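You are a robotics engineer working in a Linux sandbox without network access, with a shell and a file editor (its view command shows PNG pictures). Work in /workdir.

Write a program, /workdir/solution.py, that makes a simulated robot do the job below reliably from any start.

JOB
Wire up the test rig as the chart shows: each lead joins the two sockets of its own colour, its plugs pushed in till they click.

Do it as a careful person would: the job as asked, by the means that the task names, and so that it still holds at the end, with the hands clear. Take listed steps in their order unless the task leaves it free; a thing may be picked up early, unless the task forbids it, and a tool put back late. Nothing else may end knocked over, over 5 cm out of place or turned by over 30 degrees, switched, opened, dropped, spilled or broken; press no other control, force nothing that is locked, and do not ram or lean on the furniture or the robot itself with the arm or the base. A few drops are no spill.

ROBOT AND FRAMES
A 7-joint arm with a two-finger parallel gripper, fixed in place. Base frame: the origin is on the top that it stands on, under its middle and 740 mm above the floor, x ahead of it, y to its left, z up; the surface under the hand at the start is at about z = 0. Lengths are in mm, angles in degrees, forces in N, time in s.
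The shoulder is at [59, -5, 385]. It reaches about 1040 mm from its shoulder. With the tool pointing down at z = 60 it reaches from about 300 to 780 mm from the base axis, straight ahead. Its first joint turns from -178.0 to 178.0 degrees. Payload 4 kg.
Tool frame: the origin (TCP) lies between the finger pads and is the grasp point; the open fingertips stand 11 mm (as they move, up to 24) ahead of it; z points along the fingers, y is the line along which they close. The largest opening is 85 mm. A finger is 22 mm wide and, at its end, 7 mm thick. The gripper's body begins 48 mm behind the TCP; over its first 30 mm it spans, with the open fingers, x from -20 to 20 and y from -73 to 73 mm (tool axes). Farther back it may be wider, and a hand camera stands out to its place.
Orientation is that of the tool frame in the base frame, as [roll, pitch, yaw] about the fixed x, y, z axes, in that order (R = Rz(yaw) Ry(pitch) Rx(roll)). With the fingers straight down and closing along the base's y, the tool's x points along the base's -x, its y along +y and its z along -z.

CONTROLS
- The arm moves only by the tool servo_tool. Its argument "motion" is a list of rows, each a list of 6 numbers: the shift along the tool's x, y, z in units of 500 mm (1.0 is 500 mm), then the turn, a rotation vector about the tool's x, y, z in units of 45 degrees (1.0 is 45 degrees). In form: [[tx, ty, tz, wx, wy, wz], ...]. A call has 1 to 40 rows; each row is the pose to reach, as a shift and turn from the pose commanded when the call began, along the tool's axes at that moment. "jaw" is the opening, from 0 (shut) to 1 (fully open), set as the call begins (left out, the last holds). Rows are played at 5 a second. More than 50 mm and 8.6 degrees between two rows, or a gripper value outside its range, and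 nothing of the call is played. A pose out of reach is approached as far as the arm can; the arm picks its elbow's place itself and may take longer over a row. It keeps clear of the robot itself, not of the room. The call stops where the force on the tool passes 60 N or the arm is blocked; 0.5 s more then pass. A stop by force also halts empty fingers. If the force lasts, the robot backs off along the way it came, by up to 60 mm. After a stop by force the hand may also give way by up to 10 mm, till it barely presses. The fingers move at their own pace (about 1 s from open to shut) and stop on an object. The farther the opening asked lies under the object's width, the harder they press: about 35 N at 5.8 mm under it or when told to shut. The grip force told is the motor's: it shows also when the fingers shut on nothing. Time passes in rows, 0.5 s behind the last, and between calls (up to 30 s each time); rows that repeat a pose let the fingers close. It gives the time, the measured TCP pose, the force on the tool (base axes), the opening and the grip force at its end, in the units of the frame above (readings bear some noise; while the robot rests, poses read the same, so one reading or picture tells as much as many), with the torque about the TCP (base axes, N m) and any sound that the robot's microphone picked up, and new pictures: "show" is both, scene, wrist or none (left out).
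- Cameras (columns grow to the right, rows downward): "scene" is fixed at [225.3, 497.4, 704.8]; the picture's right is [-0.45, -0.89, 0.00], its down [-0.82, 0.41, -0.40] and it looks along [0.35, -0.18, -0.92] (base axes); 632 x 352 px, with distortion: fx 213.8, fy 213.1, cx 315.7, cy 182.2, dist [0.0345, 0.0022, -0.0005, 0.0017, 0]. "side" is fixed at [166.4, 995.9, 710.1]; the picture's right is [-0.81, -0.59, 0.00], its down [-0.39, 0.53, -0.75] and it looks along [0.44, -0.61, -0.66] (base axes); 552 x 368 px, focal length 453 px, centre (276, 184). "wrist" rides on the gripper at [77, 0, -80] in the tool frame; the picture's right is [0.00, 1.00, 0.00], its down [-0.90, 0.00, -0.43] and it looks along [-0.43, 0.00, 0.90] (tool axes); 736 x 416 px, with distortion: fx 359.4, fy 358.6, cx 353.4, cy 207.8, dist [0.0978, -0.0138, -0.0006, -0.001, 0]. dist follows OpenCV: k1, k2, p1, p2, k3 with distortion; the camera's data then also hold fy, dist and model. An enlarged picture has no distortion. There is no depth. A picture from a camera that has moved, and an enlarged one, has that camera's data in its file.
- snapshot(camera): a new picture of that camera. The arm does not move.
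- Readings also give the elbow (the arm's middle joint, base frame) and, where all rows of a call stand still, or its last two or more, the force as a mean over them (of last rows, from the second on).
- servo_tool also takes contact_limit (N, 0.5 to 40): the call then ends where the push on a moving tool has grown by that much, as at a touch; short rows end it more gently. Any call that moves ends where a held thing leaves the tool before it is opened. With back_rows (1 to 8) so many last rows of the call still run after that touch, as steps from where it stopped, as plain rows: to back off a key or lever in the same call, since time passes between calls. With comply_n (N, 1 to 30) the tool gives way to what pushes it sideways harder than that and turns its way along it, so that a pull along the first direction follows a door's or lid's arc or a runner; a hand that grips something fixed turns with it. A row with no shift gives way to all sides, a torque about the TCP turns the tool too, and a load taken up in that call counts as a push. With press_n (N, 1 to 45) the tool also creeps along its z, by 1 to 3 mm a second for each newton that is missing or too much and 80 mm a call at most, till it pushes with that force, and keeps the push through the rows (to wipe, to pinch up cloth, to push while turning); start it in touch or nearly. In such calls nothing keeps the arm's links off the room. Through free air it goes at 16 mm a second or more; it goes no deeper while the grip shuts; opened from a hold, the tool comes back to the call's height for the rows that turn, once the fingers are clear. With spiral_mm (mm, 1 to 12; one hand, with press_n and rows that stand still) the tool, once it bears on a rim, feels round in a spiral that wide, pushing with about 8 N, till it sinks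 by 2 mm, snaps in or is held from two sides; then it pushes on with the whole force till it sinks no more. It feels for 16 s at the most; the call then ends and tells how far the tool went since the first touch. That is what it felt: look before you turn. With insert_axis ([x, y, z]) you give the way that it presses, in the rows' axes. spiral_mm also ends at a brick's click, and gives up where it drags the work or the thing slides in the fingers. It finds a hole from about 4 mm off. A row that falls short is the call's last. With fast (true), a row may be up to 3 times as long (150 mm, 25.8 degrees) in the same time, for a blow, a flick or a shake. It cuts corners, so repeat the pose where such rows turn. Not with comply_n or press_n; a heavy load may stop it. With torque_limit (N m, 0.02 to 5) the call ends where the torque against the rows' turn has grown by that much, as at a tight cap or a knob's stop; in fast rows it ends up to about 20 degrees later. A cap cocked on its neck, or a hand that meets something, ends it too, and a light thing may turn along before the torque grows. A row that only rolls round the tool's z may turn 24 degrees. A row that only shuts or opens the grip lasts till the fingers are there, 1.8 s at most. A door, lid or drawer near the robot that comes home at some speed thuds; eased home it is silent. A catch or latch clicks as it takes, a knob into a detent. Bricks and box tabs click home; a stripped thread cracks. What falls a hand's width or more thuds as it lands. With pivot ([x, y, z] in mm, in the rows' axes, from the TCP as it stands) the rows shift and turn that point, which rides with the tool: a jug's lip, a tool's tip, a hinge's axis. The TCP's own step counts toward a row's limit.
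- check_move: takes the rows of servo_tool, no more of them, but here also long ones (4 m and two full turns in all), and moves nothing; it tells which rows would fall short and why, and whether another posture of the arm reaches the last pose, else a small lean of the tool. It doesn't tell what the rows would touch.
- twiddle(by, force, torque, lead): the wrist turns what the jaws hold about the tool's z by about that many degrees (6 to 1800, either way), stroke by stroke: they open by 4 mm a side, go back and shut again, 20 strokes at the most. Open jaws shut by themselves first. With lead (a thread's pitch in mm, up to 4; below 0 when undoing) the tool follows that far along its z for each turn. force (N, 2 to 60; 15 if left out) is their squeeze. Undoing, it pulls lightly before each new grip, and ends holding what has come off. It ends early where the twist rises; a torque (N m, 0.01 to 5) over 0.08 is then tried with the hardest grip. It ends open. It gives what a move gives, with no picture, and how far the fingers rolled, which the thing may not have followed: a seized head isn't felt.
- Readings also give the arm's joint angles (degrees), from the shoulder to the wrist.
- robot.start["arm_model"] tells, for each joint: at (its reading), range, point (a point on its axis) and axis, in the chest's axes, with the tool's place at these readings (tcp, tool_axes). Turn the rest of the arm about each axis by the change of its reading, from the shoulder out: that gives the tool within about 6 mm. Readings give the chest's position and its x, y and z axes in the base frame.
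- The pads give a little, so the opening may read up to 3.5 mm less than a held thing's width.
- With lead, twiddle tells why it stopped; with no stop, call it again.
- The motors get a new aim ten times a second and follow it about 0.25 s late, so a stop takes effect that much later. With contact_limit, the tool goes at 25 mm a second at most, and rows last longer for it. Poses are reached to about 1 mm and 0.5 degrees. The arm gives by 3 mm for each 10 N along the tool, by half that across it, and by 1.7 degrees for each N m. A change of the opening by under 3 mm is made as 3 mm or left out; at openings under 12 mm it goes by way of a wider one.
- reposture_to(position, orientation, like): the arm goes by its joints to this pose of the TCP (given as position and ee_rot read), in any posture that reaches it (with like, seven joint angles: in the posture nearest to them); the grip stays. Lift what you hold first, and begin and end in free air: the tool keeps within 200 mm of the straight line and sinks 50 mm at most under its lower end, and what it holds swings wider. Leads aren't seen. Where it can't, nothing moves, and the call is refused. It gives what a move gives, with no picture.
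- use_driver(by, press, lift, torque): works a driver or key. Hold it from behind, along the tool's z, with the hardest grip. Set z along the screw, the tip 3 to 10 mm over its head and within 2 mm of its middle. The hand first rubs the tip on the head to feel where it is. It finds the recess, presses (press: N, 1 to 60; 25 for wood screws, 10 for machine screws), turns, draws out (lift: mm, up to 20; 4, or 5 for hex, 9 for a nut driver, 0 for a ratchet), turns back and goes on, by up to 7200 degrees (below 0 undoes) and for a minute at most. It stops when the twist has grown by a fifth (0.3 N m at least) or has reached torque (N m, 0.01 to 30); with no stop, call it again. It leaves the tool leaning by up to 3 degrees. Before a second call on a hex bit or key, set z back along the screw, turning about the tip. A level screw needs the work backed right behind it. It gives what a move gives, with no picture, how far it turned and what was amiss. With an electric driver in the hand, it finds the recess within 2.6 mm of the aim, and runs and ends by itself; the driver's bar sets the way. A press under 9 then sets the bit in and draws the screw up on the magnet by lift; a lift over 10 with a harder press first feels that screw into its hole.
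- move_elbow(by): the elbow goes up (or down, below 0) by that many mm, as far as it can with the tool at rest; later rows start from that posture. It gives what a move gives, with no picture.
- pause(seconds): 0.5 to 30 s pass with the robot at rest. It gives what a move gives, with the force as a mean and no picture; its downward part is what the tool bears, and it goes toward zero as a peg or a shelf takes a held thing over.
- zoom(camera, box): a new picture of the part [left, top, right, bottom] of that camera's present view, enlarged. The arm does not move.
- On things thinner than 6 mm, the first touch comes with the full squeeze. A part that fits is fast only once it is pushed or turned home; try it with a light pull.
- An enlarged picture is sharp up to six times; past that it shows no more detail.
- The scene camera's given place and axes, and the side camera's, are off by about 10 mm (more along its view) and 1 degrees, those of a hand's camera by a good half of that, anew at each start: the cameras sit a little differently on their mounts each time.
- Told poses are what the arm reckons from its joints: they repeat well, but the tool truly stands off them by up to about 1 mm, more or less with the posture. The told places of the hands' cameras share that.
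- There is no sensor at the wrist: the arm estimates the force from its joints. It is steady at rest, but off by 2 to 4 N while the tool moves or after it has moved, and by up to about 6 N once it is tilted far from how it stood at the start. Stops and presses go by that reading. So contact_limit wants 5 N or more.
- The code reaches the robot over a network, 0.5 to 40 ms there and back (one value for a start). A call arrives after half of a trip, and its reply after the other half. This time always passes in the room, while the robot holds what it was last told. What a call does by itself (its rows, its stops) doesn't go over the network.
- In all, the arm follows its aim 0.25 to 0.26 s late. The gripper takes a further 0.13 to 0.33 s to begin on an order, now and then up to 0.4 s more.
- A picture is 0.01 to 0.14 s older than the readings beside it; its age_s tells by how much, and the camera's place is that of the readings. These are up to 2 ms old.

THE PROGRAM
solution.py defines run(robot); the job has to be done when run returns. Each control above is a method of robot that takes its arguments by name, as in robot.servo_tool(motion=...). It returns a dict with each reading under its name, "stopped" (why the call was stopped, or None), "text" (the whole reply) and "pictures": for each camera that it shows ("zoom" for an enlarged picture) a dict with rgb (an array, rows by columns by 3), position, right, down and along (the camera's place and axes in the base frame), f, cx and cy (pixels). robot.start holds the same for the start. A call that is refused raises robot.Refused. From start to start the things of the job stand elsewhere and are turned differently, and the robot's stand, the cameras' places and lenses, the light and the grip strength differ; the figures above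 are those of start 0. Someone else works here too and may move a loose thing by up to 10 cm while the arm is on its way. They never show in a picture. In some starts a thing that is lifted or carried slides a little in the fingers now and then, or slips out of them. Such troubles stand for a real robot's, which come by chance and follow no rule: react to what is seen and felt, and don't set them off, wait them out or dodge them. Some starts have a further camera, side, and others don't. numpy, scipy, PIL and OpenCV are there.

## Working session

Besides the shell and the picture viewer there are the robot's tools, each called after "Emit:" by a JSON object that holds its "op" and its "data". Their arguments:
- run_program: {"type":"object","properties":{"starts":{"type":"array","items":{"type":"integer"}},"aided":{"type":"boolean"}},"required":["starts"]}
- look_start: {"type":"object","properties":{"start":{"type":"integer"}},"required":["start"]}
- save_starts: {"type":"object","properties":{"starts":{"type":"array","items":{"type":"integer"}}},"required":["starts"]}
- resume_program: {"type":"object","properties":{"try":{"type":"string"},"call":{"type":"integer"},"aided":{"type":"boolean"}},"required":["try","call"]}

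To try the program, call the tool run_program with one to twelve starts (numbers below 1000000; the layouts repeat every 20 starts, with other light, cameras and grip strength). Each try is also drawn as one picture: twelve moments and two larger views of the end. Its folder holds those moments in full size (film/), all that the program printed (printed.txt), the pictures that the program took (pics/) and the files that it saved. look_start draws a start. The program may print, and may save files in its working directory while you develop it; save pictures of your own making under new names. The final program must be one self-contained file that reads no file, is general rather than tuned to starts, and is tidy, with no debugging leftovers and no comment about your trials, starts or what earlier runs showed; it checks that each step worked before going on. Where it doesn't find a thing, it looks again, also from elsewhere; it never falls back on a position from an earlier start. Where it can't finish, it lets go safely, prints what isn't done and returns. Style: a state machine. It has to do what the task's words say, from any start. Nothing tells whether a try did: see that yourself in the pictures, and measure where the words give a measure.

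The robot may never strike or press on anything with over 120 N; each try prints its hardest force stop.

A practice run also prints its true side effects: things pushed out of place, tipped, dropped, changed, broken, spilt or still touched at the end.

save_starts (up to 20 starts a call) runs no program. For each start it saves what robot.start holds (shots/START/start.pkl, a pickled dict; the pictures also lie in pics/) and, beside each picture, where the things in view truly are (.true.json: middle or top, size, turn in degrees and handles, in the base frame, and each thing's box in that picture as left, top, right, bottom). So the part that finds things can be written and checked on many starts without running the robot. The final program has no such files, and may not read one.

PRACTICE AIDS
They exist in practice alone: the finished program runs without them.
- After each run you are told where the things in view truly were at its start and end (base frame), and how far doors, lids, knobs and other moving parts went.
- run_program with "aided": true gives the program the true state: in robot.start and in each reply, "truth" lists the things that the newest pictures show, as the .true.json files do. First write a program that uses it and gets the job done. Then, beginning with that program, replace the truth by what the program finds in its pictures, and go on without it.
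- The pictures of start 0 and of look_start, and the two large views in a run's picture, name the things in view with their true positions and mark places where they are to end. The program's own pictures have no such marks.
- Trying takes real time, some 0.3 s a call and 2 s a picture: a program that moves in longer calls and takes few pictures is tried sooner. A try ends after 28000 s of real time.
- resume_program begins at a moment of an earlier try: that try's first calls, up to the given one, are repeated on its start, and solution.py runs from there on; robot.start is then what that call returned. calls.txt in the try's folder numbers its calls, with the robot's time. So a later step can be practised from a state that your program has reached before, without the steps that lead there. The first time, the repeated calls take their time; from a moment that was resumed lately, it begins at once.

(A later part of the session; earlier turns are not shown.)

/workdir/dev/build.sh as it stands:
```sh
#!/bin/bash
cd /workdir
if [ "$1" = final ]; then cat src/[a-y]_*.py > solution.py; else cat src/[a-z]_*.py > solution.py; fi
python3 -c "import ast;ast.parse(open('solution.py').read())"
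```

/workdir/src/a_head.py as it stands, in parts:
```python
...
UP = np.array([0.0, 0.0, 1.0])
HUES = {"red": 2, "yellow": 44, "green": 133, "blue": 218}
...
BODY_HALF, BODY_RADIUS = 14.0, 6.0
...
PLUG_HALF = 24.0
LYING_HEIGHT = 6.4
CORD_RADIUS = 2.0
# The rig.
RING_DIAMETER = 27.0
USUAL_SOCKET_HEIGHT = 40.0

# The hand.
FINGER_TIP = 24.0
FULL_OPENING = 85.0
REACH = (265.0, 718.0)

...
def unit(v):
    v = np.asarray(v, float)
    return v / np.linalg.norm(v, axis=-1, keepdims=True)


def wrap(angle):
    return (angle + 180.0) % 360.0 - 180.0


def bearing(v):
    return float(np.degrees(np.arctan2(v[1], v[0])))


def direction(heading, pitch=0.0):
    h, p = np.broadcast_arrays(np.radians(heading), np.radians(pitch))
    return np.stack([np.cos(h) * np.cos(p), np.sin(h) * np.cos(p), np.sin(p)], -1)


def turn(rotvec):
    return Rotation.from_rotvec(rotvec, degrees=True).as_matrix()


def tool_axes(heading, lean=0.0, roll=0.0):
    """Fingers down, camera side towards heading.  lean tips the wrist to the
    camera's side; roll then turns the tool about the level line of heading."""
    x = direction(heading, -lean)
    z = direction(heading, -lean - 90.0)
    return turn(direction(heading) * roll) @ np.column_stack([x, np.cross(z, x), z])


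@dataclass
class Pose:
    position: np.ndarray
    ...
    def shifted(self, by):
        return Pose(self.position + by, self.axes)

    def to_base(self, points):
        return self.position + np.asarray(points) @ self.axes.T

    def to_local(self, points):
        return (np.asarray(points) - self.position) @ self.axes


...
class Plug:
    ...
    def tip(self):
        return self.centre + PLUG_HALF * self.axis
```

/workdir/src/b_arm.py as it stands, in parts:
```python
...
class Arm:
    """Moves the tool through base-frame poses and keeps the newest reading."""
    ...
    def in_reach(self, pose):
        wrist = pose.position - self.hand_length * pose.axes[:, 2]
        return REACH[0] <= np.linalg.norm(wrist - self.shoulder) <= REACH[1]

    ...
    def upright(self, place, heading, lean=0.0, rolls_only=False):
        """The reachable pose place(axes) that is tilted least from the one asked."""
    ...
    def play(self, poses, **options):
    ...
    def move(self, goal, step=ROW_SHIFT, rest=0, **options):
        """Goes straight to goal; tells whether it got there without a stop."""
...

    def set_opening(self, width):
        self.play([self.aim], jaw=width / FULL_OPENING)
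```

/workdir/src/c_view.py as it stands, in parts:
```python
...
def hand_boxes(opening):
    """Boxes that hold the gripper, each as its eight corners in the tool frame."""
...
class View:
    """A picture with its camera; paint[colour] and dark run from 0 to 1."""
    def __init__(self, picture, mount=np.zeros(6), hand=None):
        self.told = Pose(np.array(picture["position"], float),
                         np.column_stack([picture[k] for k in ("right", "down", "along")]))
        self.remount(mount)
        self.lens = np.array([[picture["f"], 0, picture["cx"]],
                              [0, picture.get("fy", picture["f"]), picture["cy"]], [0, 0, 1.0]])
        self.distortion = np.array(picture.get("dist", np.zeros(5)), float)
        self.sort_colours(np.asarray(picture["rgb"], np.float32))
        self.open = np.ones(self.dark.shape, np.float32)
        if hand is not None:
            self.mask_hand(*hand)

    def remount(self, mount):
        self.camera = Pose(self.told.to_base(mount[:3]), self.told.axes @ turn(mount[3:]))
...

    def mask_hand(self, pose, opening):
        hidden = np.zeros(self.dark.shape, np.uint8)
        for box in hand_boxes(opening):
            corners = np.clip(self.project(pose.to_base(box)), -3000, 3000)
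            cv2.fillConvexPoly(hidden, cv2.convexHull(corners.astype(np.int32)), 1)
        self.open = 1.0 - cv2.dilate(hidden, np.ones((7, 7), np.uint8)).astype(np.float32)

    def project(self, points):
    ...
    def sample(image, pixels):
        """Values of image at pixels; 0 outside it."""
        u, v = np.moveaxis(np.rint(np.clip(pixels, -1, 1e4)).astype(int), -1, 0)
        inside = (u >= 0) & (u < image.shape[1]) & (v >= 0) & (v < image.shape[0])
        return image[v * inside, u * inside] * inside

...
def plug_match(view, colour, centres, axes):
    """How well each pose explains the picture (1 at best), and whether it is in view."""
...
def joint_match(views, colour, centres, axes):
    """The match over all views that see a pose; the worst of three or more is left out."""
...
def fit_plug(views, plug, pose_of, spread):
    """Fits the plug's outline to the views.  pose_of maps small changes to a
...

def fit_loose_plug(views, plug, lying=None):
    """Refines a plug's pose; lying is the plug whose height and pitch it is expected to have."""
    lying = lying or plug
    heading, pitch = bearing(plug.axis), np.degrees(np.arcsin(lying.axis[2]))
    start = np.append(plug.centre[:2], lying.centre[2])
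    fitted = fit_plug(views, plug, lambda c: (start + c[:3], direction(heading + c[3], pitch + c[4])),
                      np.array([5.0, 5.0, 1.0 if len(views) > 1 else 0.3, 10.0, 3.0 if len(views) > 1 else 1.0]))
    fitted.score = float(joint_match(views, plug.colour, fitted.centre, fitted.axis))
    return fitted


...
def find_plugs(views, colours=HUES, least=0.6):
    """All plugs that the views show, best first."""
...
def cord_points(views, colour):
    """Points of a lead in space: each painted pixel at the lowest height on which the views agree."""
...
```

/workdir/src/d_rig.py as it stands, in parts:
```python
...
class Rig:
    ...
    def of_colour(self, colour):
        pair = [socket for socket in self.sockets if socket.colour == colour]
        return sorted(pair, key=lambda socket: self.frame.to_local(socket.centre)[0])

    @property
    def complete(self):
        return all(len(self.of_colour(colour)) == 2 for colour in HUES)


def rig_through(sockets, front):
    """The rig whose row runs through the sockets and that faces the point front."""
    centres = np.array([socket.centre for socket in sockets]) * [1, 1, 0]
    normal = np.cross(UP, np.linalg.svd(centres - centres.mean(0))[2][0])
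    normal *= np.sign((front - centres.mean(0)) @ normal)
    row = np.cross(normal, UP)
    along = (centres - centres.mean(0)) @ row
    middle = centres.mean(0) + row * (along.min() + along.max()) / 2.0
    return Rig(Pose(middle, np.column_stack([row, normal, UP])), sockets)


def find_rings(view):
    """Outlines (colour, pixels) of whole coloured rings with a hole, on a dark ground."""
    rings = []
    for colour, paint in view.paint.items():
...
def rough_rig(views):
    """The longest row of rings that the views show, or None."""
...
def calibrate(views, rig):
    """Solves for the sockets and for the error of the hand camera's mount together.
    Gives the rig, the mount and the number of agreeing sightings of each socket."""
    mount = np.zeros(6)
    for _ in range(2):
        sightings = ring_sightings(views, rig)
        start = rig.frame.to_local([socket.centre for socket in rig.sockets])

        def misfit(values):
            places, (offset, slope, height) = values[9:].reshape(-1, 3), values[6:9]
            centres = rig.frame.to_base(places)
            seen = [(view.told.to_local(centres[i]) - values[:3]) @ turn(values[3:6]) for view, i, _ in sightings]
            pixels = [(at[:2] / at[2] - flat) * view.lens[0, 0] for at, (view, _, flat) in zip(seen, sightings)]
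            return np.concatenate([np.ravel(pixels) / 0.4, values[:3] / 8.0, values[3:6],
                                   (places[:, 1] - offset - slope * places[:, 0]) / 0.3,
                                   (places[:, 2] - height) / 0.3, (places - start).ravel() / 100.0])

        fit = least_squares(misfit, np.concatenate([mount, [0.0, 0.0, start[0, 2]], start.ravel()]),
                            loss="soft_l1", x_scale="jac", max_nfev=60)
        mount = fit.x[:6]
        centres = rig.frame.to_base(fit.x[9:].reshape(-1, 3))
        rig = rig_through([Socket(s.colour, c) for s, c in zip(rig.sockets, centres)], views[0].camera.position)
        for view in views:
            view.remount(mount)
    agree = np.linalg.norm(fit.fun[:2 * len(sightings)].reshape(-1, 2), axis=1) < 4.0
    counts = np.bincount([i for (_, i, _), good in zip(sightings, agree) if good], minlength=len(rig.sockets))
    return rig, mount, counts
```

View /workdir/dev/a.png

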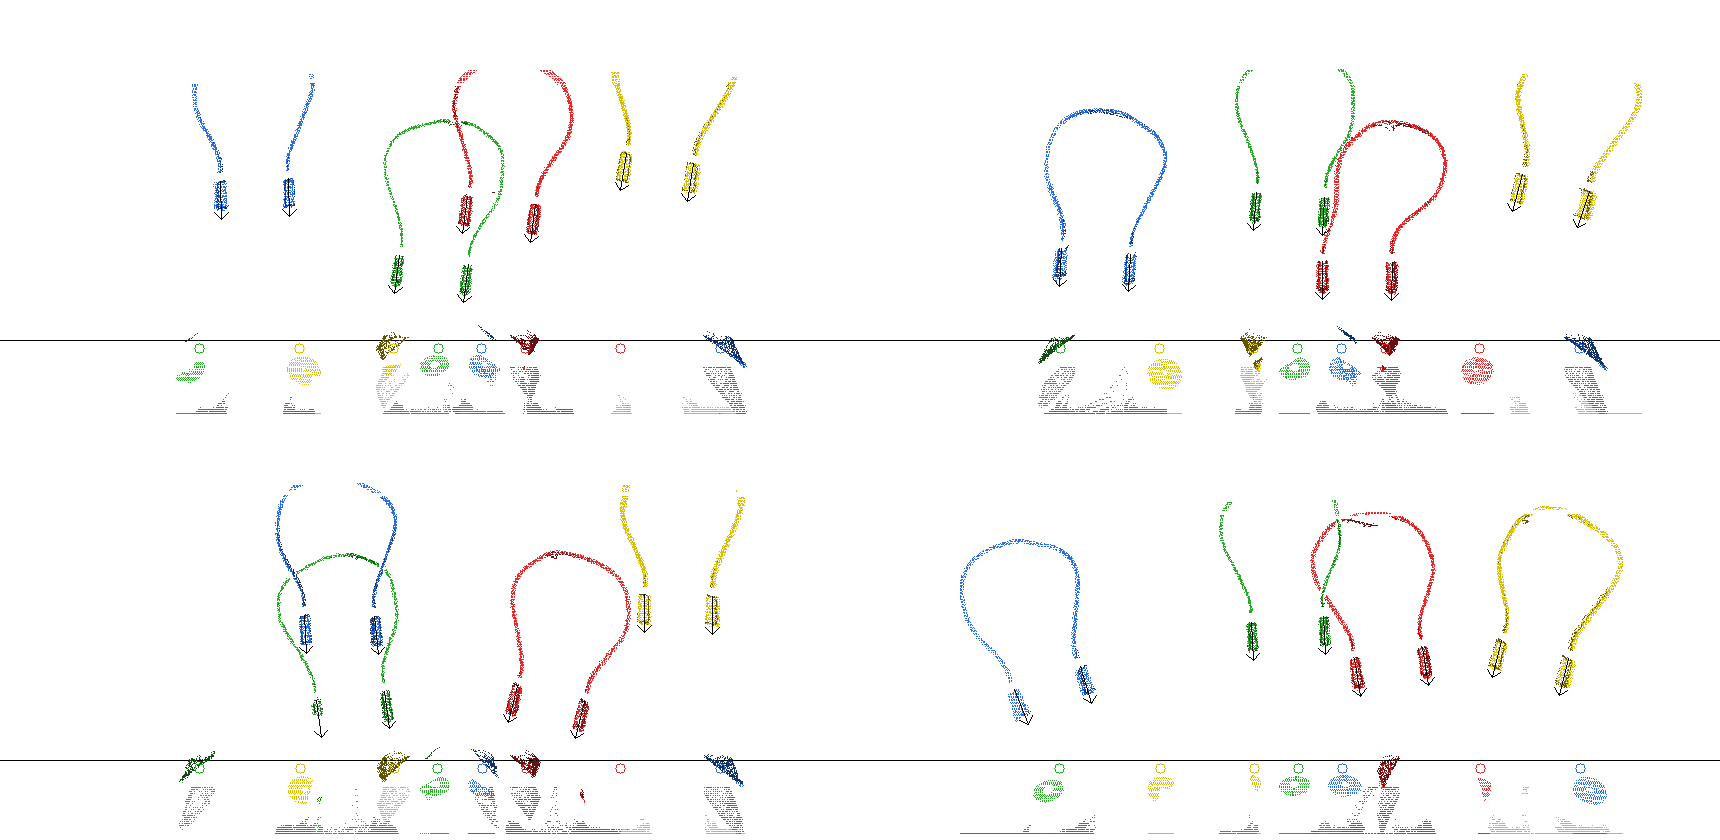

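```bash
cd /workdir && python3 - <<'EOF'
import re
def sub(path,a,b,n=1):
    s=open(path).read(); assert a in s,(path,a); open(path,'w').write(s.replace(a,b,n))
sub('src/a_head.py','''RING_DIAMETER = 27.0
USUAL_SOCKET_HEIGHT = 40.0
''','''RING_DIAMETER = 27.0
SOCKET_HEIGHT = 40.0
MODULE_HEIGHT, FITTINGS_HEIGHT, FITTINGS_SETBACK = 66.0, 126.0, 8.0
''')
sub('src/a_head.py','''FULL_OPENING = 85.0
''','''FULL_OPENING, GRIP_OPENING = 85.0, 22.0
''')
for f in ('src/d_rig.py',):
    s=open(f).read().replace('USUAL_SOCKET_HEIGHT','SOCKET_HEIGHT'); open(f,'w').write(s)
sub('src/d_rig.py','''(places[:, 2] - height) / 0.3, (places - start).ravel() / 100.0])''','''(places[:, 2] - SOCKET_HEIGHT) / 0.3, (places - start).ravel() / 100.0])''')
sub('src/d_rig.py','''places, (offset, slope, height) = values[9:].reshape(-1, 3), values[6:9]''','''places, (offset, slope) = values[8:].reshape(-1, 3), values[6:8]''')
sub('src/d_rig.py','''[0.0, 0.0, start[0, 2]]''','''[0.0, 0.0]''')
sub('src/d_rig.py','''fit.x[9:]''','''fit.x[8:]''')
sub('src/d_rig.py','''@dataclass
class Socket:''','''@dataclass(eq=False)
class Socket:''')
sub('src/a_head.py','''@dataclass
class Plug:''','''@dataclass(eq=False)
class Plug:''')
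sub('src/d_rig.py','''        return all(len(self.of_colour(colour)) == 2 for colour in HUES)
''','''        return all(len(self.of_colour(colour)) == 2 for colour in HUES)

    def along(self, thing):
        return self.frame.to_local(thing.centre)[0]

    def room(self, points):
        """The least distance by which points keep in front of the modules."""
        _, out, height = self.frame.to_local(points).T
        return np.select([height < MODULE_HEIGHT, height < FITTINGS_HEIGHT],
                         [out, out + FITTINGS_SETBACK], np.inf).min()

    def hide_rings(self, view):
        """Takes the sockets' rings out of the open part of the view."""
        circle = direction(np.arange(0.0, 360.0, 20.0))[:, [0, 2, 1]] @ self.frame.axes.T
        for socket in self.sockets:
            view.hide(socket.centre + (RING_DIAMETER / 2.0 + 1.0) * circle)
''')
sub('src/d_rig.py','''        pair = [socket for socket in self.sockets if socket.colour == colour]
        return sorted(pair, key=lambda socket: self.frame.to_local(socket.centre)[0])
''','''        return sorted((socket for socket in self.sockets if socket.colour == colour), key=self.along)
''')
sub('src/c_view.py','''        if hand is not None:
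            self.mask_hand(*hand)
''','''        if hand is not None:
            for box in hand_boxes(hand[1]):
                self.hide(hand[0].to_base(box))
''')
sub('src/c_view.py','''    def mask_hand(self, pose, opening):
        hidden = np.zeros(self.dark.shape, np.uint8)
        for box in hand_boxes(opening):
            corners = np.clip(self.project(pose.to_base(box)), -3000, 3000)
            cv2.fillConvexPoly(hidden, cv2.convexHull(corners.astype(np.int32)), 1)
        self.open = 1.0 - cv2.dilate(hidden, np.ones((7, 7), np.uint8)).astype(np.float32)
''','''    def hide(self, points):
        """Takes the hull of the points out of the open part of the picture."""
        if self.camera.to_local(points)[:, 2].min() > 0:
            hull = cv2.convexHull(np.clip(self.project(points), -3000, 3000).astype(np.int32))
            cv2.fillConvexPoly(self.open, hull, 0.0)
            cv2.polylines(self.open, [hull], True, 0.0, 6)
''')
sub('src/c_view.py','''def fit_loose_plug(views, plug, lying=None):
    """Refines a plug's pose; lying is the plug whose height and pitch it is expected to have."""
    lying = lying or plug
    heading, pitch = bearing(plug.axis), np.degrees(np.arcsin(lying.axis[2]))
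    start = np.append(plug.centre[:2], lying.centre[2])
    fitted = fit_plug(views, plug, lambda c: (start + c[:3], direction(heading + c[3], pitch + c[4])),
                      np.array([5.0, 5.0, 1.0 if len(views) > 1 else 0.3, 10.0, 3.0 if len(views) > 1 else 1.0]))
    fitted.score = float(joint_match(views, plug.colour, fitted.centre, fitted.axis))
    return fitted
''','''def fit_loose_plug(views, plug):
    """Refines a plug's pose.  Its height and pitch are kept where one view cannot tell
    them, and are those of a plug on the bench where they come out near that."""
    def fit(start, pitch, give):
        return fit_plug(views, plug, lambda c: (start + c[:3], direction(bearing(plug.axis) + c[3], pitch + c[4])),
                        np.array([5.0, 5.0, give, 10.0, 3.0 * give]))

    plug = fit(plug.centre, plug.pitch, 1.5 if len(views) > 1 else 0.02)
    if len(views) > 1 and plug.centre[2] < LYING_HEIGHT + 1.2:
        plug = fit(np.append(plug.centre[:2], LYING_HEIGHT), 0.0, 0.02)
    plug.score = float(joint_match(views, plug.colour, plug.centre, plug.axis))
    return plug
''')
sub('src/a_head.py','''        return self.centre + PLUG_HALF * self.axis
''','''        return self.centre + PLUG_HALF * self.axis

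    @property
    def pitch(self):
        return float(np.degrees(np.arcsin(self.axis[2])))

    def in_base(self, pose):
        return Plug(self.colour, pose.to_base(self.centre), pose.axes @ self.axis, self.score)

    def in_frame(self, pose):
        return Plug(self.colour, pose.to_local(self.centre), self.axis @ pose.axes, self.score)
''')
sub('src/b_arm.py','''    def set_opening(self, width):''','''    def reach(self, goal, **options):
        """Moves through free air and tells whether the tool is then at goal."""
        for _ in range(2):
            if not self.move(goal, rest=1, **options):
                return False
            if np.linalg.norm(self.pose.position - goal.position) < 3.0:
                return True
            self.aim = self.pose
        return False

    def rise(self, height, **options):
        """Goes straight up to that height, unless it is above it."""
        here = self.aim
        return self.move(here.shifted(UP * max(height - here.position[2], 0.0)), **options)

    def set_opening(self, width):''')
EOF
cat > src/e_plan.py <<'EOF'


# ---------------------------------------------------------------- planning

@dataclass
class Bench:
    """What lies before the rig: the loose plugs, and each lead's points in space."""
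    plugs: list
    cords: dict

    def of_colour(self, colour):
        return [plug for plug in self.plugs if plug.colour == colour]


@dataclass
class Grip:
    pose: Pose
    cost: float


def hand_size(back, opening):
    """Half sizes of the hand along the tool's x and y, at distances back from the fingertips."""
    return (np.interp(back, (10, 14, 36, 38, 100, 120), (11, 13.5, 13.5, 20, 20, 40)),
            np.interp(back, (0, 10, 14, 50, 72), (7.5, 8, 15, 33, 60)) + opening / 2.0)


def hand_outline():
    """Points on the edges of the hand and its camera, in the tool frame; the fingertips first."""
    back = np.arange(0.0, 200.0, 6.0)
    edge = np.column_stack([*hand_size(back, GRIP_OPENING), FINGER_TIP - back])
    corners = edge[:, None] * np.array([(1, 1, 1), (1, -1, 1), (-1, 1, 1), (-1, -1, 1)])
    return np.vstack([corners.reshape(-1, 3), list(itertools.product((55, 102), (-24, 24), (-56, -104)))])


HAND = hand_outline()


def intrusion(pose, points):
    """How deep each point of a cord lies in the way of the fingers."""
    x, y, z = pose.to_local(points).T
    width, breadth = hand_size(FINGER_TIP - z, GRIP_OPENING)
    depth = np.minimum.reduce([FINGER_TIP - z, width - abs(x), breadth - abs(y)]) + CORD_RADIUS
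    return np.clip(depth, 0.0, 4.0)


def obstacles(rig, bench, plug):
    """Points of leads around the plug, with how much it matters to touch each."""
    points, weights = [], []
    for colour, cord in bench.cords.items():
        offset = cord - plug.centre
        keep = np.linalg.norm(offset[:, :2], axis=1) < 70.0
        if colour == plug.colour:
            along = np.clip(offset @ plug.axis, -36.0, PLUG_HALF)
            keep &= np.linalg.norm((offset - np.outer(along, plug.axis))[:, :2], axis=1) > 10.0
        plugged = any(socket.filled for socket in rig.of_colour(colour))
        points.append(cord[keep])
        weights.append(np.where(cord[keep, 2] > 12.0, 0.04 if plugged else 0.02, 0.01))
    for socket in rig.sockets:
        if socket.filled:
            points.append(socket.centre + [rig.frame.axes @ (side, out, 4.0)
                                           for side in (-7.0, 7.0) for out in np.arange(2.0, 50.0, 4.0)])
            weights.append(np.ones(len(points[-1])))
    return np.concatenate(points), np.concatenate(weights)


def carrying_pose(arm, held, spot, heading):
    """The tool's pose that brings the held plug level to spot, its cord towards heading."""
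    return arm.upright(lambda axes: spot - axes @ held.centre, heading, held.pitch, rolls_only=True)


def can_insert(arm, rig, held, socket):
    pose = carrying_pose(arm, held, socket.centre + (BODY_HALF - 0.5) * rig.normal, rig.heading)
    return pose is not None and rig.room(pose.to_base(HAND)) > 1.5


def grip_styles():
    """(cost, lean, roll, back, side, bite), cheapest first.  The fingers take the plug back of
    its middle and side of its axis, and their tips pass that axis by bite."""
    styles = itertools.product(range(-24, 25, 4), np.arange(-10.0, 10.1, 2.5), (5.0, 2.0, 8.0, 11.0),
                               (0.0, -2.5, 2.5), (4.6, 2.2))
    return sorted((abs(lean) / 16.0 + abs(roll) / 8.0 + abs(back - 5.0) / 8.0 + abs(side) / 10.0 + (4.6 - bite) / 2.0,
                   lean, roll, back, side, bite) for lean, roll, back, side, bite in styles)


GRIP_STYLES = grip_styles()


def plan_grip(arm, rig, bench, plug, socket=None):
    """The best grip on the plug, or None; with socket, one by which it can be pushed in there."""
    points, weights = obstacles(rig, bench, plug)
    best, fits = None, {}
    for cost, lean, roll, back, side, bite in GRIP_STYLES:
        if best and cost >= best.cost:
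            break
        axes = tool_axes(bearing(-plug.axis), lean + plug.pitch, roll)
        pose = Pose(plug.centre - back * plug.axis - axes @ (0.0, side, FINGER_TIP - bite), axes)
        lack = max(1.0 - pose.to_base(HAND[:4])[:, 2].min(), 0.0) / -axes[2, 2]
        pose = pose.shifted(-lack * axes[:, 2])
        if (bite - lack + 6.0 * abs(np.tan(np.radians(lean))) < 2.0 or not arm.in_reach(pose)
                or rig.room(pose.to_base(HAND)) < 2.0):
            continue
        if socket and (lean, back) not in fits:
            fits[lean, back] = can_insert(arm, rig, plug.in_frame(pose), socket)
        cost += lack / 3.0 + intrusion(pose, points) @ weights
        if fits.get((lean, back), True) and (best is None or cost < best.cost):
            best = Grip(pose, cost)
    return best


def pair_up(rig, bench, colour):
    """(plug, socket) for the lead's loose plugs, so that its cord needn't cross itself.
    The plug that has to go farthest outwards comes first and draws the other after it."""
    plugs, sockets = bench.of_colour(colour), [s for s in rig.of_colour(colour) if not s.filled]
    if len(plugs) < len(sockets) or len(sockets) < 2:
        return list(zip(plugs, sockets)) if len(sockets) == 1 else []
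    low, high = sorted(plugs[:2], key=rig.along)
    bulge = np.cross(unit(high.centre - low.centre), bench.cords[colour].mean(0) - low.centre)[2]
    if bulge + 0.5 * (rig.along(high) - rig.along(low)) < 0:
        low, high = high, low
    pairs = [(low, sockets[0]), (high, sockets[1])]
    return pairs if rig.along(low) - rig.along(sockets[0]) > rig.along(sockets[1]) - rig.along(high) else pairs[::-1]
EOF
cat >> src/d_rig.py <<'EOF'


def plug_in_socket(views, rig, socket):
    """The plug that the views show at the socket, its score and how far it stands out."""
    gaps, droops = np.reshape(np.meshgrid(np.arange(-2.0, 12.0), np.arange(-4.0, 29.0, 4.0)), (2, -1))
    axes = direction(rig.heading + 180.0, droops)
    centres = socket.centre - axes * (BODY_HALF + gaps)[:, None]
    scores = joint_match(views, socket.colour, centres, axes)
    good = scores > scores.max() - 0.04
    plug = Plug(socket.colour, centres[good].mean(0), unit(axes[good].mean(0)), scores.max())
    return plug, gaps[good].mean()


def hole_offset(view, rig, socket):
    """How far along the row the socket's hole shows from where it is expected, or None."""
    shifts = np.array(list(itertools.product(np.arange(-4.0, 4.01, 0.1), [0.0], np.arange(-4.0, 4.01, 0.2))))
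    circle = direction(np.arange(0.0, 360.0, 10.0))[:, [0, 2, 1]]

    def paint(*radii):
        spots = socket.centre + (shifts[:, None] + np.vstack([r * circle for r in radii])) @ rig.frame.axes.T
        pixels = view.project(spots)
        seen = view.sample(view.open, pixels)
        return (view.sample(view.paint[socket.colour], pixels) * seen).sum(1) / np.maximum(seen.sum(1), 12.0)

    contrast = paint(4.0, 4.6) - paint(2.2, 2.8, 3.3)
    return shifts[contrast > contrast.max() - 0.03, 0].mean() if contrast.max() > 0.6 else None
EOF
cat > src/f_job.py <<'EOF'


# ----------------------------------------------------------- state machine

class Job:
    """Each state does one step, checks it and gives the next state."""

    TRAVEL_HEIGHT, CLEAR_HEIGHT, CARRY_HEIGHT = 370.0, 150.0, 62.0
    HOVER, STAND_OFF = 80.0, 11.0
    MOST_ROUNDS = 40

    def __init__(self, robot):
        self.robot = robot
        self.arm = Arm(robot)
        self.mount = np.zeros(6)
        self.eye = View(robot.start["pictures"]["wrist"]).told
        self.eye = Pose(self.arm.pose.to_local(self.eye.position), self.arm.pose.axes.T @ self.eye.axes)
        self.rig = self.bench = None
        self.plug = self.socket = self.grip = self.held = None
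        self.rounds = self.pushes = 0

    # Looking.

    def look(self):
        picture = self.robot.snapshot(camera="wrist")["pictures"]["wrist"]
        return View(picture, self.mount, (self.arm.pose, self.arm.opening))

    def look_at(self, target, distance, heading, lean, **options):
        """Brings the hand camera to that distance from target and takes a picture."""
        for more in (0.0, 40.0, 80.0):
            reach = self.eye.to_base([0.0, 0.0, distance + more])
            pose = self.arm.upright(lambda axes: target - axes @ reach, heading, lean)
            if pose and (self.rig is None or self.rig.room(pose.to_base(HAND)) > 15.0):
                self.arm.reach(pose, **options)
                return [self.look()]
        return []

    def look_between_fingers(self):
        camera = Pose(self.eye.to_base(self.mount[:3]), self.eye.axes @ turn(self.mount[3:]))
        ends = camera.to_local([[34.0, 0.0, 24.0], [-50.0, 0.0, 16.0]])
        lens = self.robot.start["pictures"]["wrist"]
        (left, top), (right, bottom) = ends[:, :2] / ends[:, 2:] * lens["f"] + (lens["cx"], lens["cy"])
        middle = (left + right) / 2.0
        box = [int(v) for v in (middle - 60.0, top, middle + 60.0, min(bottom, lens["rgb"].shape[0]))]
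        picture = self.robot.zoom(camera="wrist", box=box)["pictures"]["zoom"]
        return View(picture, self.mount, (self.arm.pose, self.arm.opening - 1.5))

    def enlarged(self, camera):
        height, width = self.robot.start["pictures"][camera]["rgb"].shape[:2]
        for left, top in itertools.product((0.0, 0.28, 0.56), repeat=2):
            box = [int(v) for v in (left * width, top * height, (left + 0.44) * width, (top + 0.44) * height)]
            yield View(self.robot.zoom(camera=camera, box=box)["pictures"]["zoom"])

    def searching_views(self):
        yield self.look()
        for _ in range(2):
            self.arm.move(Pose(self.arm.aim.position, tool_axes(self.arm.heading - 120.0)), rest=1)
            yield self.look()
        for camera in ("scene", "side"):
            if camera in self.robot.start["pictures"]:
                yield from self.enlarged(camera)

    def read_bench(self, views, colours=HUES):
        """The loose plugs and the cords that the views show."""
        plugs = [plug for plug in find_plugs(views, colours)
                 if self.rig.frame.to_local(plug.centre)[1] > 3.0
                 and all(np.linalg.norm(plug.tip - socket.centre) > 16.0 for socket in self.rig.sockets)]
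        for view in views:
            self.rig.hide_rings(view)
        cords = {colour: cord_points(views, colour) for colour in HUES}
        return Bench(plugs, {colour: points[self.rig.frame.to_local(points)[:, 1] > 0.0]
                             for colour, points in cords.items()})

    def measure_held(self):
        """Finds the plug in the fingers anew; tells whether it is there."""
        if not 10.5 < self.arm.opening < 14.5:
            return False
        view, hand, held = self.look_between_fingers(), self.arm.pose, self.held

        def pose_of(change):
            return hand.to_base(held.centre + change[:3]), hand.axes @ direction(180.0, held.pitch + change[3])

        plug = fit_plug([view], held, pose_of, np.array([3.0, 0.5, 0.1, 0.3]))
        plug.score = plug_match(view, plug.colour, plug.centre, plug.axis)[0]
        self.held = plug.in_frame(hand)
        return plug.score > 0.55

    # States.

    def locate(self):
        """Finds the leads, and from them the row of sockets that they point to."""
        self.arm.rise(self.TRAVEL_HEIGHT, jaw=1.0)
        plugs = []
        for view in self.searching_views():
            plugs += [plug for plug in find_plugs([view], least=0.8)
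                      if all(np.linalg.norm(plug.centre - other.centre) > 30.0 or plug.colour != other.colour
                             for other in plugs)]
            if len(plugs) < 6:
                continue
            middle = np.mean([plug.centre for plug in plugs], 0)
            heading = bearing(-np.mean([plug.axis for plug in plugs], 0))
            self.arm.move(self.arm.upright(lambda axes: middle + UP * 330.0, heading))
            self.rig = rough_rig(self.look_at(middle - 70.0 * direction(heading), 400.0, heading, 12.0))
            if self.rig:
                return self.survey
        return self.finish

    def survey(self):
        """Measures the sockets and the hand camera's mount from many sides."""
        views = []
        for along, distance, swing, lean in ((160, 330, 0, 20), (-160, 330, 0, 20), (-210, 260, -40, 18),
                                             (-210, 230, 25, 25), (-20, 250, 45, 22), (-20, 220, 0, 35),
                                             (20, 250, -45, 18), (210, 250, -30, 12), (210, 270, 40, 18),
                                             (240, 230, 0, 15)):
            target = self.rig.frame.to_base([along, 0.0, SOCKET_HEIGHT])
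            views += self.look_at(target, distance, self.rig.heading + swing, lean)
            if len(views) > 1 and not self.rig.complete:
                self.rig = rough_rig(views) or self.rig
        self.rig, self.mount, counts = calibrate(views, rough_rig(views) or self.rig)
        return self.choose if self.rig.complete and counts.min() >= 2 else self.finish

    def choose(self):
        """Looks over the whole bench, checks every socket and picks the next plug."""
        self.arm.rise(self.CLEAR_HEIGHT)
        spots = [(220, 95, -3), (70, 110, -12), (-70, 95, -3), (-220, 110, -10)]
        if self.rig.frame.to_local(self.arm.pose.position)[0] < 0:
            spots.reverse()
        views = [view for s, d, lean in spots
                 for view in self.look_at(self.rig.frame.to_base([s, d, 0.0]), 330.0, self.rig.heading, lean, jaw=1.0)]
        for socket in self.rig.sockets:
            plug, gap = plug_in_socket(views, self.rig, socket)
            socket.filled = plug.score > 0.45 and gap < 4.0
        self.rounds += 1
        if all(socket.filled for socket in self.rig.sockets) or self.rounds > self.MOST_ROUNDS:
            return self.finish
        self.bench = self.read_bench(views)
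        for colour in ("green", "yellow", "red", "blue"):
            for plug, socket in pair_up(self.rig, self.bench, colour):
                grip = plan_grip(self.arm, self.rig, self.bench, plug, socket)
                if grip and grip.cost < 8.0:
                    self.plug, self.socket = plug, socket
                    return self.approach
        return self.finish

    def approach(self):
        """Measures the plug from close by and brings the open fingers over it."""
        views = [view for side in (-45.0, 45.0)
                 for view in self.look_at(self.plug.centre + side * self.rig.frame.axes[:, 0], 190.0,
                                          self.rig.heading, 0.0, jaw=1.0)]
        near = self.read_bench(views, [self.plug.colour])
        plugs = [plug for plug in near.plugs if np.linalg.norm(plug.centre - self.plug.centre) < 25.0]
        self.grip = plugs and plan_grip(self.arm, self.rig, near, plugs[0], self.socket)
        if not self.grip or not self.arm.reach(self.grip.pose.shifted(-self.HOVER * self.grip.pose.axes[:, 2]),
                                               jaw=GRIP_OPENING / FULL_OPENING):
            return self.choose
        self.plug = fit_loose_plug([self.look()], plugs[0])
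        if self.plug.score < 0.55 or np.linalg.norm(self.plug.centre - plugs[0].centre) > 4.0:
            return self.choose
        self.grip = plan_grip(self.arm, self.rig, near, self.plug, self.socket)
        return self.grasp if self.grip else self.choose

    def grasp(self):
        """Goes down, shuts the fingers and lifts the plug."""
        pose = self.grip.pose
        self.arm.move(pose.shifted(-40.0 * pose.axes[:, 2]))
        if not self.arm.move(pose, step=5.0, rest=1, contact_limit=12.0):
            return self.let_go
        self.arm.set_opening(0.0)
        self.held = self.plug.in_frame(self.arm.pose)
        self.held.centre[1] = 0.0
        self.held.axis = direction(180.0, self.held.pitch)
        if not 10.5 < self.arm.opening < 14.5:
            return self.let_go
        lift = UP * max(self.CARRY_HEIGHT - self.plug.centre[2], 10.0)
        if not self.arm.move(pose.shifted(lift), step=5.0, contact_limit=12.0):
            return self.let_go
        return self.carry

    def carry(self):
        """Takes the plug to the front of its socket; the cord trails clear of the rig."""
        start, out, _ = self.rig.frame.to_local(self.arm.pose.to_base(self.held.centre))
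        end = self.rig.along(self.socket)
        way = np.sign(end - start)
        spots = [(start + 60.0 * way, 170.0), (end - 50.0 * way, 170.0)] if abs(end - start) > 200.0 else []
        for s, d in spots + [(end, 80.0)]:
            pose = carrying_pose(self.arm, self.held, self.rig.frame.to_base([s, d, self.CARRY_HEIGHT]), self.rig.heading)
            if pose and not self.arm.move(pose, step=15.0, contact_limit=12.0):
                return self.let_go
        self.pushes = 0
        return self.align if self.measure_held() else self.let_go

    def align(self):
        """Sets the pin before the hole."""
        spot = self.socket.centre + (PLUG_HALF + self.STAND_OFF) * self.rig.normal
        pose = carrying_pose(self.arm, self.held, spot, self.rig.heading)
        if not can_insert(self.arm, self.rig, self.held, self.socket):
            return self.let_go
        if self.pushes == 0 and not self.arm.move(pose.shifted(UP * 15.0), step=10.0, contact_limit=12.0):
            return self.let_go
        if not self.arm.move(pose, step=5.0, rest=2):
            return self.let_go
        offset = hole_offset(self.look_between_fingers(), self.rig, self.socket) or 0.0
        error = spot + offset * self.rig.frame.axes[:, 0] - self.arm.pose.to_base(self.held.centre)
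        self.arm.move(pose.shifted(error - (self.STAND_OFF - 3.0) * self.rig.normal), step=4.0, rest=1)
        return self.push

    def push(self):
        """Pushes the plug in till it clicks; after a miss it feels for the hole."""
        self.pushes += 1
        inward = -self.rig.normal
        if self.pushes == 1:
            self.arm.move(self.arm.aim.shifted(48.0 * inward), step=2.0, contact_limit=26.0)
        else:
            self.arm.play([self.arm.aim] * 3, press_n=25.0, spiral_mm=5.0,
                          insert_axis=[float(v) for v in inward @ self.arm.aim.axes])
            self.arm.aim = self.arm.pose
        clicked = "snap" in str(self.arm.reading.get("heard"))
        if clicked:
            return self.release
        if self.pushes < 3 and self.arm.opening > 10.5:
            return self.align
        self.arm.move(self.arm.pose.shifted(-50.0 * inward), step=5.0, contact_limit=15.0)
        return self.let_go

    def release(self):
        """Takes the load off the plug, opens the fingers and leaves upwards."""
        self.arm.move(self.arm.pose)
        self.arm.set_opening(GRIP_OPENING)
        self.arm.move(self.arm.aim.shifted(-40.0 * self.arm.aim.axes[:, 2]), step=20.0)
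        return self.choose

    def let_go(self):
        """Lays down whatever the fingers hold."""
        if 2.0 < self.arm.opening < GRIP_OPENING - 3.0:
            lowest = self.arm.pose.to_base(HAND[:4])[:, 2].min()
            self.arm.move(self.arm.aim.shifted(-UP * max(lowest - 2.0, 0.0)), step=5.0, contact_limit=6.0)
        return self.release

    def finish(self):
        """Takes the hand clear and tells what is left undone."""
        self.arm.rise(280.0)
        self.arm.set_opening(FULL_OPENING)
        if self.rig is None or not self.rig.complete:
            print("Not done: the rig's sockets were not found.")
        else:
            for colour in HUES:
                empty = sum(not socket.filled for socket in self.rig.of_colour(colour))
                if empty:
                    print(f"Not done: {empty} plug(s) of the {colour} lead are not in.")
        return None


def run(robot):
    state = Job(robot).locate
    while state:
        state = state()
EOF
cat > src/z_debug.py <<'EOF'


import pickle, time, functools
np.set_printoptions(precision=1,suppress=True,linewidth=200)
_log=open('log.txt','w')
def LOG(*a): print(*a,file=_log,flush=True)
_n=[0]; _calls=[0]; _J=[None]
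_vinit=View.__init__
def _init(self,picture,mount=np.zeros(6),hand=None):
    _vinit(self,picture,mount,hand)
    _n[0]+=1; self.n=_n[0]
    pic=dict(picture); pic['rgb']=cv2.imencode('.png',np.asarray(picture['rgb']),[cv2.IMWRITE_PNG_COMPRESSION,1])[1]
    pickle.dump((pic,mount,None if hand is None else (hand[0].position,hand[0].axes,hand[1])),open(f'v{_n[0]:03d}.pkl','wb'))
View.__init__=_init
def _sd(p):
    j=_J[0]
    return j.rig.frame.to_local(p) if j.rig is not None else p
def _pl(p):
    j=_J[0]
    return f'{p.colour}{_sd(p.centre)} h{wrap(bearing(-p.axis)-(j.rig.heading if j.rig else 0)):.0f} p{p.pitch:.0f} sc{p.score:.2f}'
def _wrap(name,show):
    f=globals()[name]
    def g(*a,**k):
        r=f(*a,**k); t=show(r,*a,**k)
        if t: LOG('    ',name,t)
        return r
    globals()[name]=g
def _gr(r,arm,rig,bench,plug,socket=None,*a,**k):
    if r is None: return _pl(plug)+' None'
    h=plug.in_frame(r.pose)
    return f'{_pl(plug)} -> {socket and round(rig.along(socket))} cost {r.cost:.2f} held {h.centre} lean {h.pitch:.0f} roll {np.degrees(np.arcsin(r.pose.axes[2,1])):.0f}'
_wrap('plan_grip',_gr)
_wrap('hole_offset',lambda r,v,*a:f'v{v.n} {r if r is None else round(r,2)}')
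_wrap('calibrate',lambda r,*a:f'mount {r[1]} counts {r[2]} at {r[0].frame.position} {r[0].heading:.2f} '+' '.join(f'{s.colour[0]}{r[0].frame.to_local(s.centre)}' for s in r[0].sockets))
_seat=[]
_wrap('plug_in_socket',lambda r,v,rig,s:_seat.append(f'{s.colour[0]}{rig.along(s):.0f}:{r[0].score:.2f}/{r[1]:.1f}/{r[0].pitch:.0f}'))
_rb=Job.read_bench
def _read(self,views,*a,**k):
    b=_rb(self,views,*a,**k)
    if _seat: LOG('     seats',' '.join(_seat)); _seat.clear()
    LOG('     bench',[v.n for v in views],'; '.join(_pl(p) for p in b.plugs))
    pickle.dump(dict(frame=(self.rig.frame.position,self.rig.frame.axes),sockets=[(s.colour,s.centre,s.filled) for s in self.rig.sockets],
        plugs=[(p.colour,p.centre,p.axis,p.score) for p in b.plugs],cords={c:v.astype(np.float32) for c,v in b.cords.items()},views=[v.n for v in views]),open(f'b{views[0].n:03d}.pkl','wb'))
    return b
Job.read_bench=_read
_mh=Job.measure_held
def _meas(self,*a,**k):
    b=self.held; r=_mh(self,*a,**k); h=self.held
    LOG(f'     held v{_n[0]} {b.centre} p{b.pitch:.1f} -> {h.centre} p{h.pitch:.1f} sc{h.score:.2f} w{self.arm.opening}',r); return r
Job.measure_held=_meas
class _Robot:
    def __init__(s,r): s._r=r
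    def __getattr__(s,n):
        f=getattr(s._r,n)
        if not callable(f) or n=='Refused': return f
        def g(**k):
            _calls[0]+=1; r=f(**k)
            if n=='servo_tool' and (r['stopped'] or r.get('heard') or 'press_n' in k):
                LOG(f"     call {_calls[0]} stop: {r['stopped']} | heard {r.get('heard')} F{r['contact_force']} w{r['grip_width']} at {_sd(np.array(r['position']))}")
            return r
        return g
def run(robot):
    j=_J[0]=Job(_Robot(robot)); state=j.locate; trace=[]
    while state:
        t=time.process_time(); name=state.__name__; c=_calls[0]
        LOG(f'[{name}] call {c} t={j.arm.reading["time"]} v{_n[0]}'+(f' tip-socket {(j.arm.pose.to_base(j.held.tip)-j.socket.centre)@j.rig.frame.axes}' if name in('push','release') and j.held and j.socket else ''))
        state=state(); trace.append(name[:2])
        if _seat: LOG('     seats',' '.join(_seat)); _seat.clear()
        if name=='push': LOG(f'     after: tip-socket {(j.arm.pose.to_base(j.held.tip)-j.socket.centre)@j.rig.frame.axes} rot {j.arm.reading["ee_rot"]}')
    print(' '.join(trace).replace('ch ap gr ca al pu re','OK'))
EOF
dev/build.sh && python3 -c "
import time;t=time.time();exec(open('solution.py').read().split('import pickle, time')[0]);print(time.time()-t,len(GRIP_STYLES))"
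```

```text
0.3854377269744873 2808
```

Emit:
{"op": "run_program", "data": {"starts": [0]}}

```text
start 0: the program ran to its end; ended at 629 s after 393 calls; force stops 0; side effects: none; picture: runs/007_start0/film.png
truly, at the start (base frame, mm): blue lead middle [262.0, 544.0, 1.0]; blue plug middle [299.0, 446.0, 6.0], turned -178.0 degrees; blue plug middle [231.0, 443.0, 6.0], turned -178.0 degrees; red lead middle [523.0, 522.0, 3.0]; red plug middle [544.0, 420.0, 6.0], turned 172.0 degrees; red plug middle [476.0, 428.0, 6.0], turned 172.0 degrees; yellow lead middle [684.0, 564.0, -2.0]; yellow plug middle [702.0, 461.0, 6.0], turned 171.0 degrees; yellow plug middle [634.0, 471.0, 6.0], turned 171.0 degrees; green lead middle [455.0, 463.0, 3.0]; green plug middle [476.0, 360.0, 6.0], turned 172.0 degrees; green plug middle [408.0, 369.0, 6.0], turned 172.0 degrees; wiring chart middle [442.0, 40.0, 133.0], turned 162.0 degrees
truly, at the end (base frame, mm): blue lead middle [610.0, 397.0, 24.0]; blue plug middle [730.0, 313.0, 40.0], turned -179.0 degrees; blue plug middle [492.0, 314.0, 40.0], turned 179.0 degrees; red lead middle [559.0, 397.0, 22.0]; red plug middle [630.0, 313.0, 40.0], turned -179.0 degrees; red plug middle [536.0, 314.0, 41.0], turned -178.0 degrees; yellow lead middle [403.0, 390.0, 31.0]; yellow plug middle [405.0, 314.0, 40.0], turned 178.0 degrees; yellow plug middle [310.0, 313.0, 40.0], turned 179.0 degrees; green lead middle [329.0, 395.0, 17.0]; green plug middle [448.0, 313.0, 40.0], turned -179.0 degrees; green plug middle [210.0, 313.0, 40.0], turned 179.0 degrees
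lo su OK OK OK ch ap gr ca al pu al pu al pu le re ch ap gr ca al pu al pu al pu re OK ch ap gr ca al pu al pu al pu le re OK ch ap gr ca al le re OK OK ch fi
```

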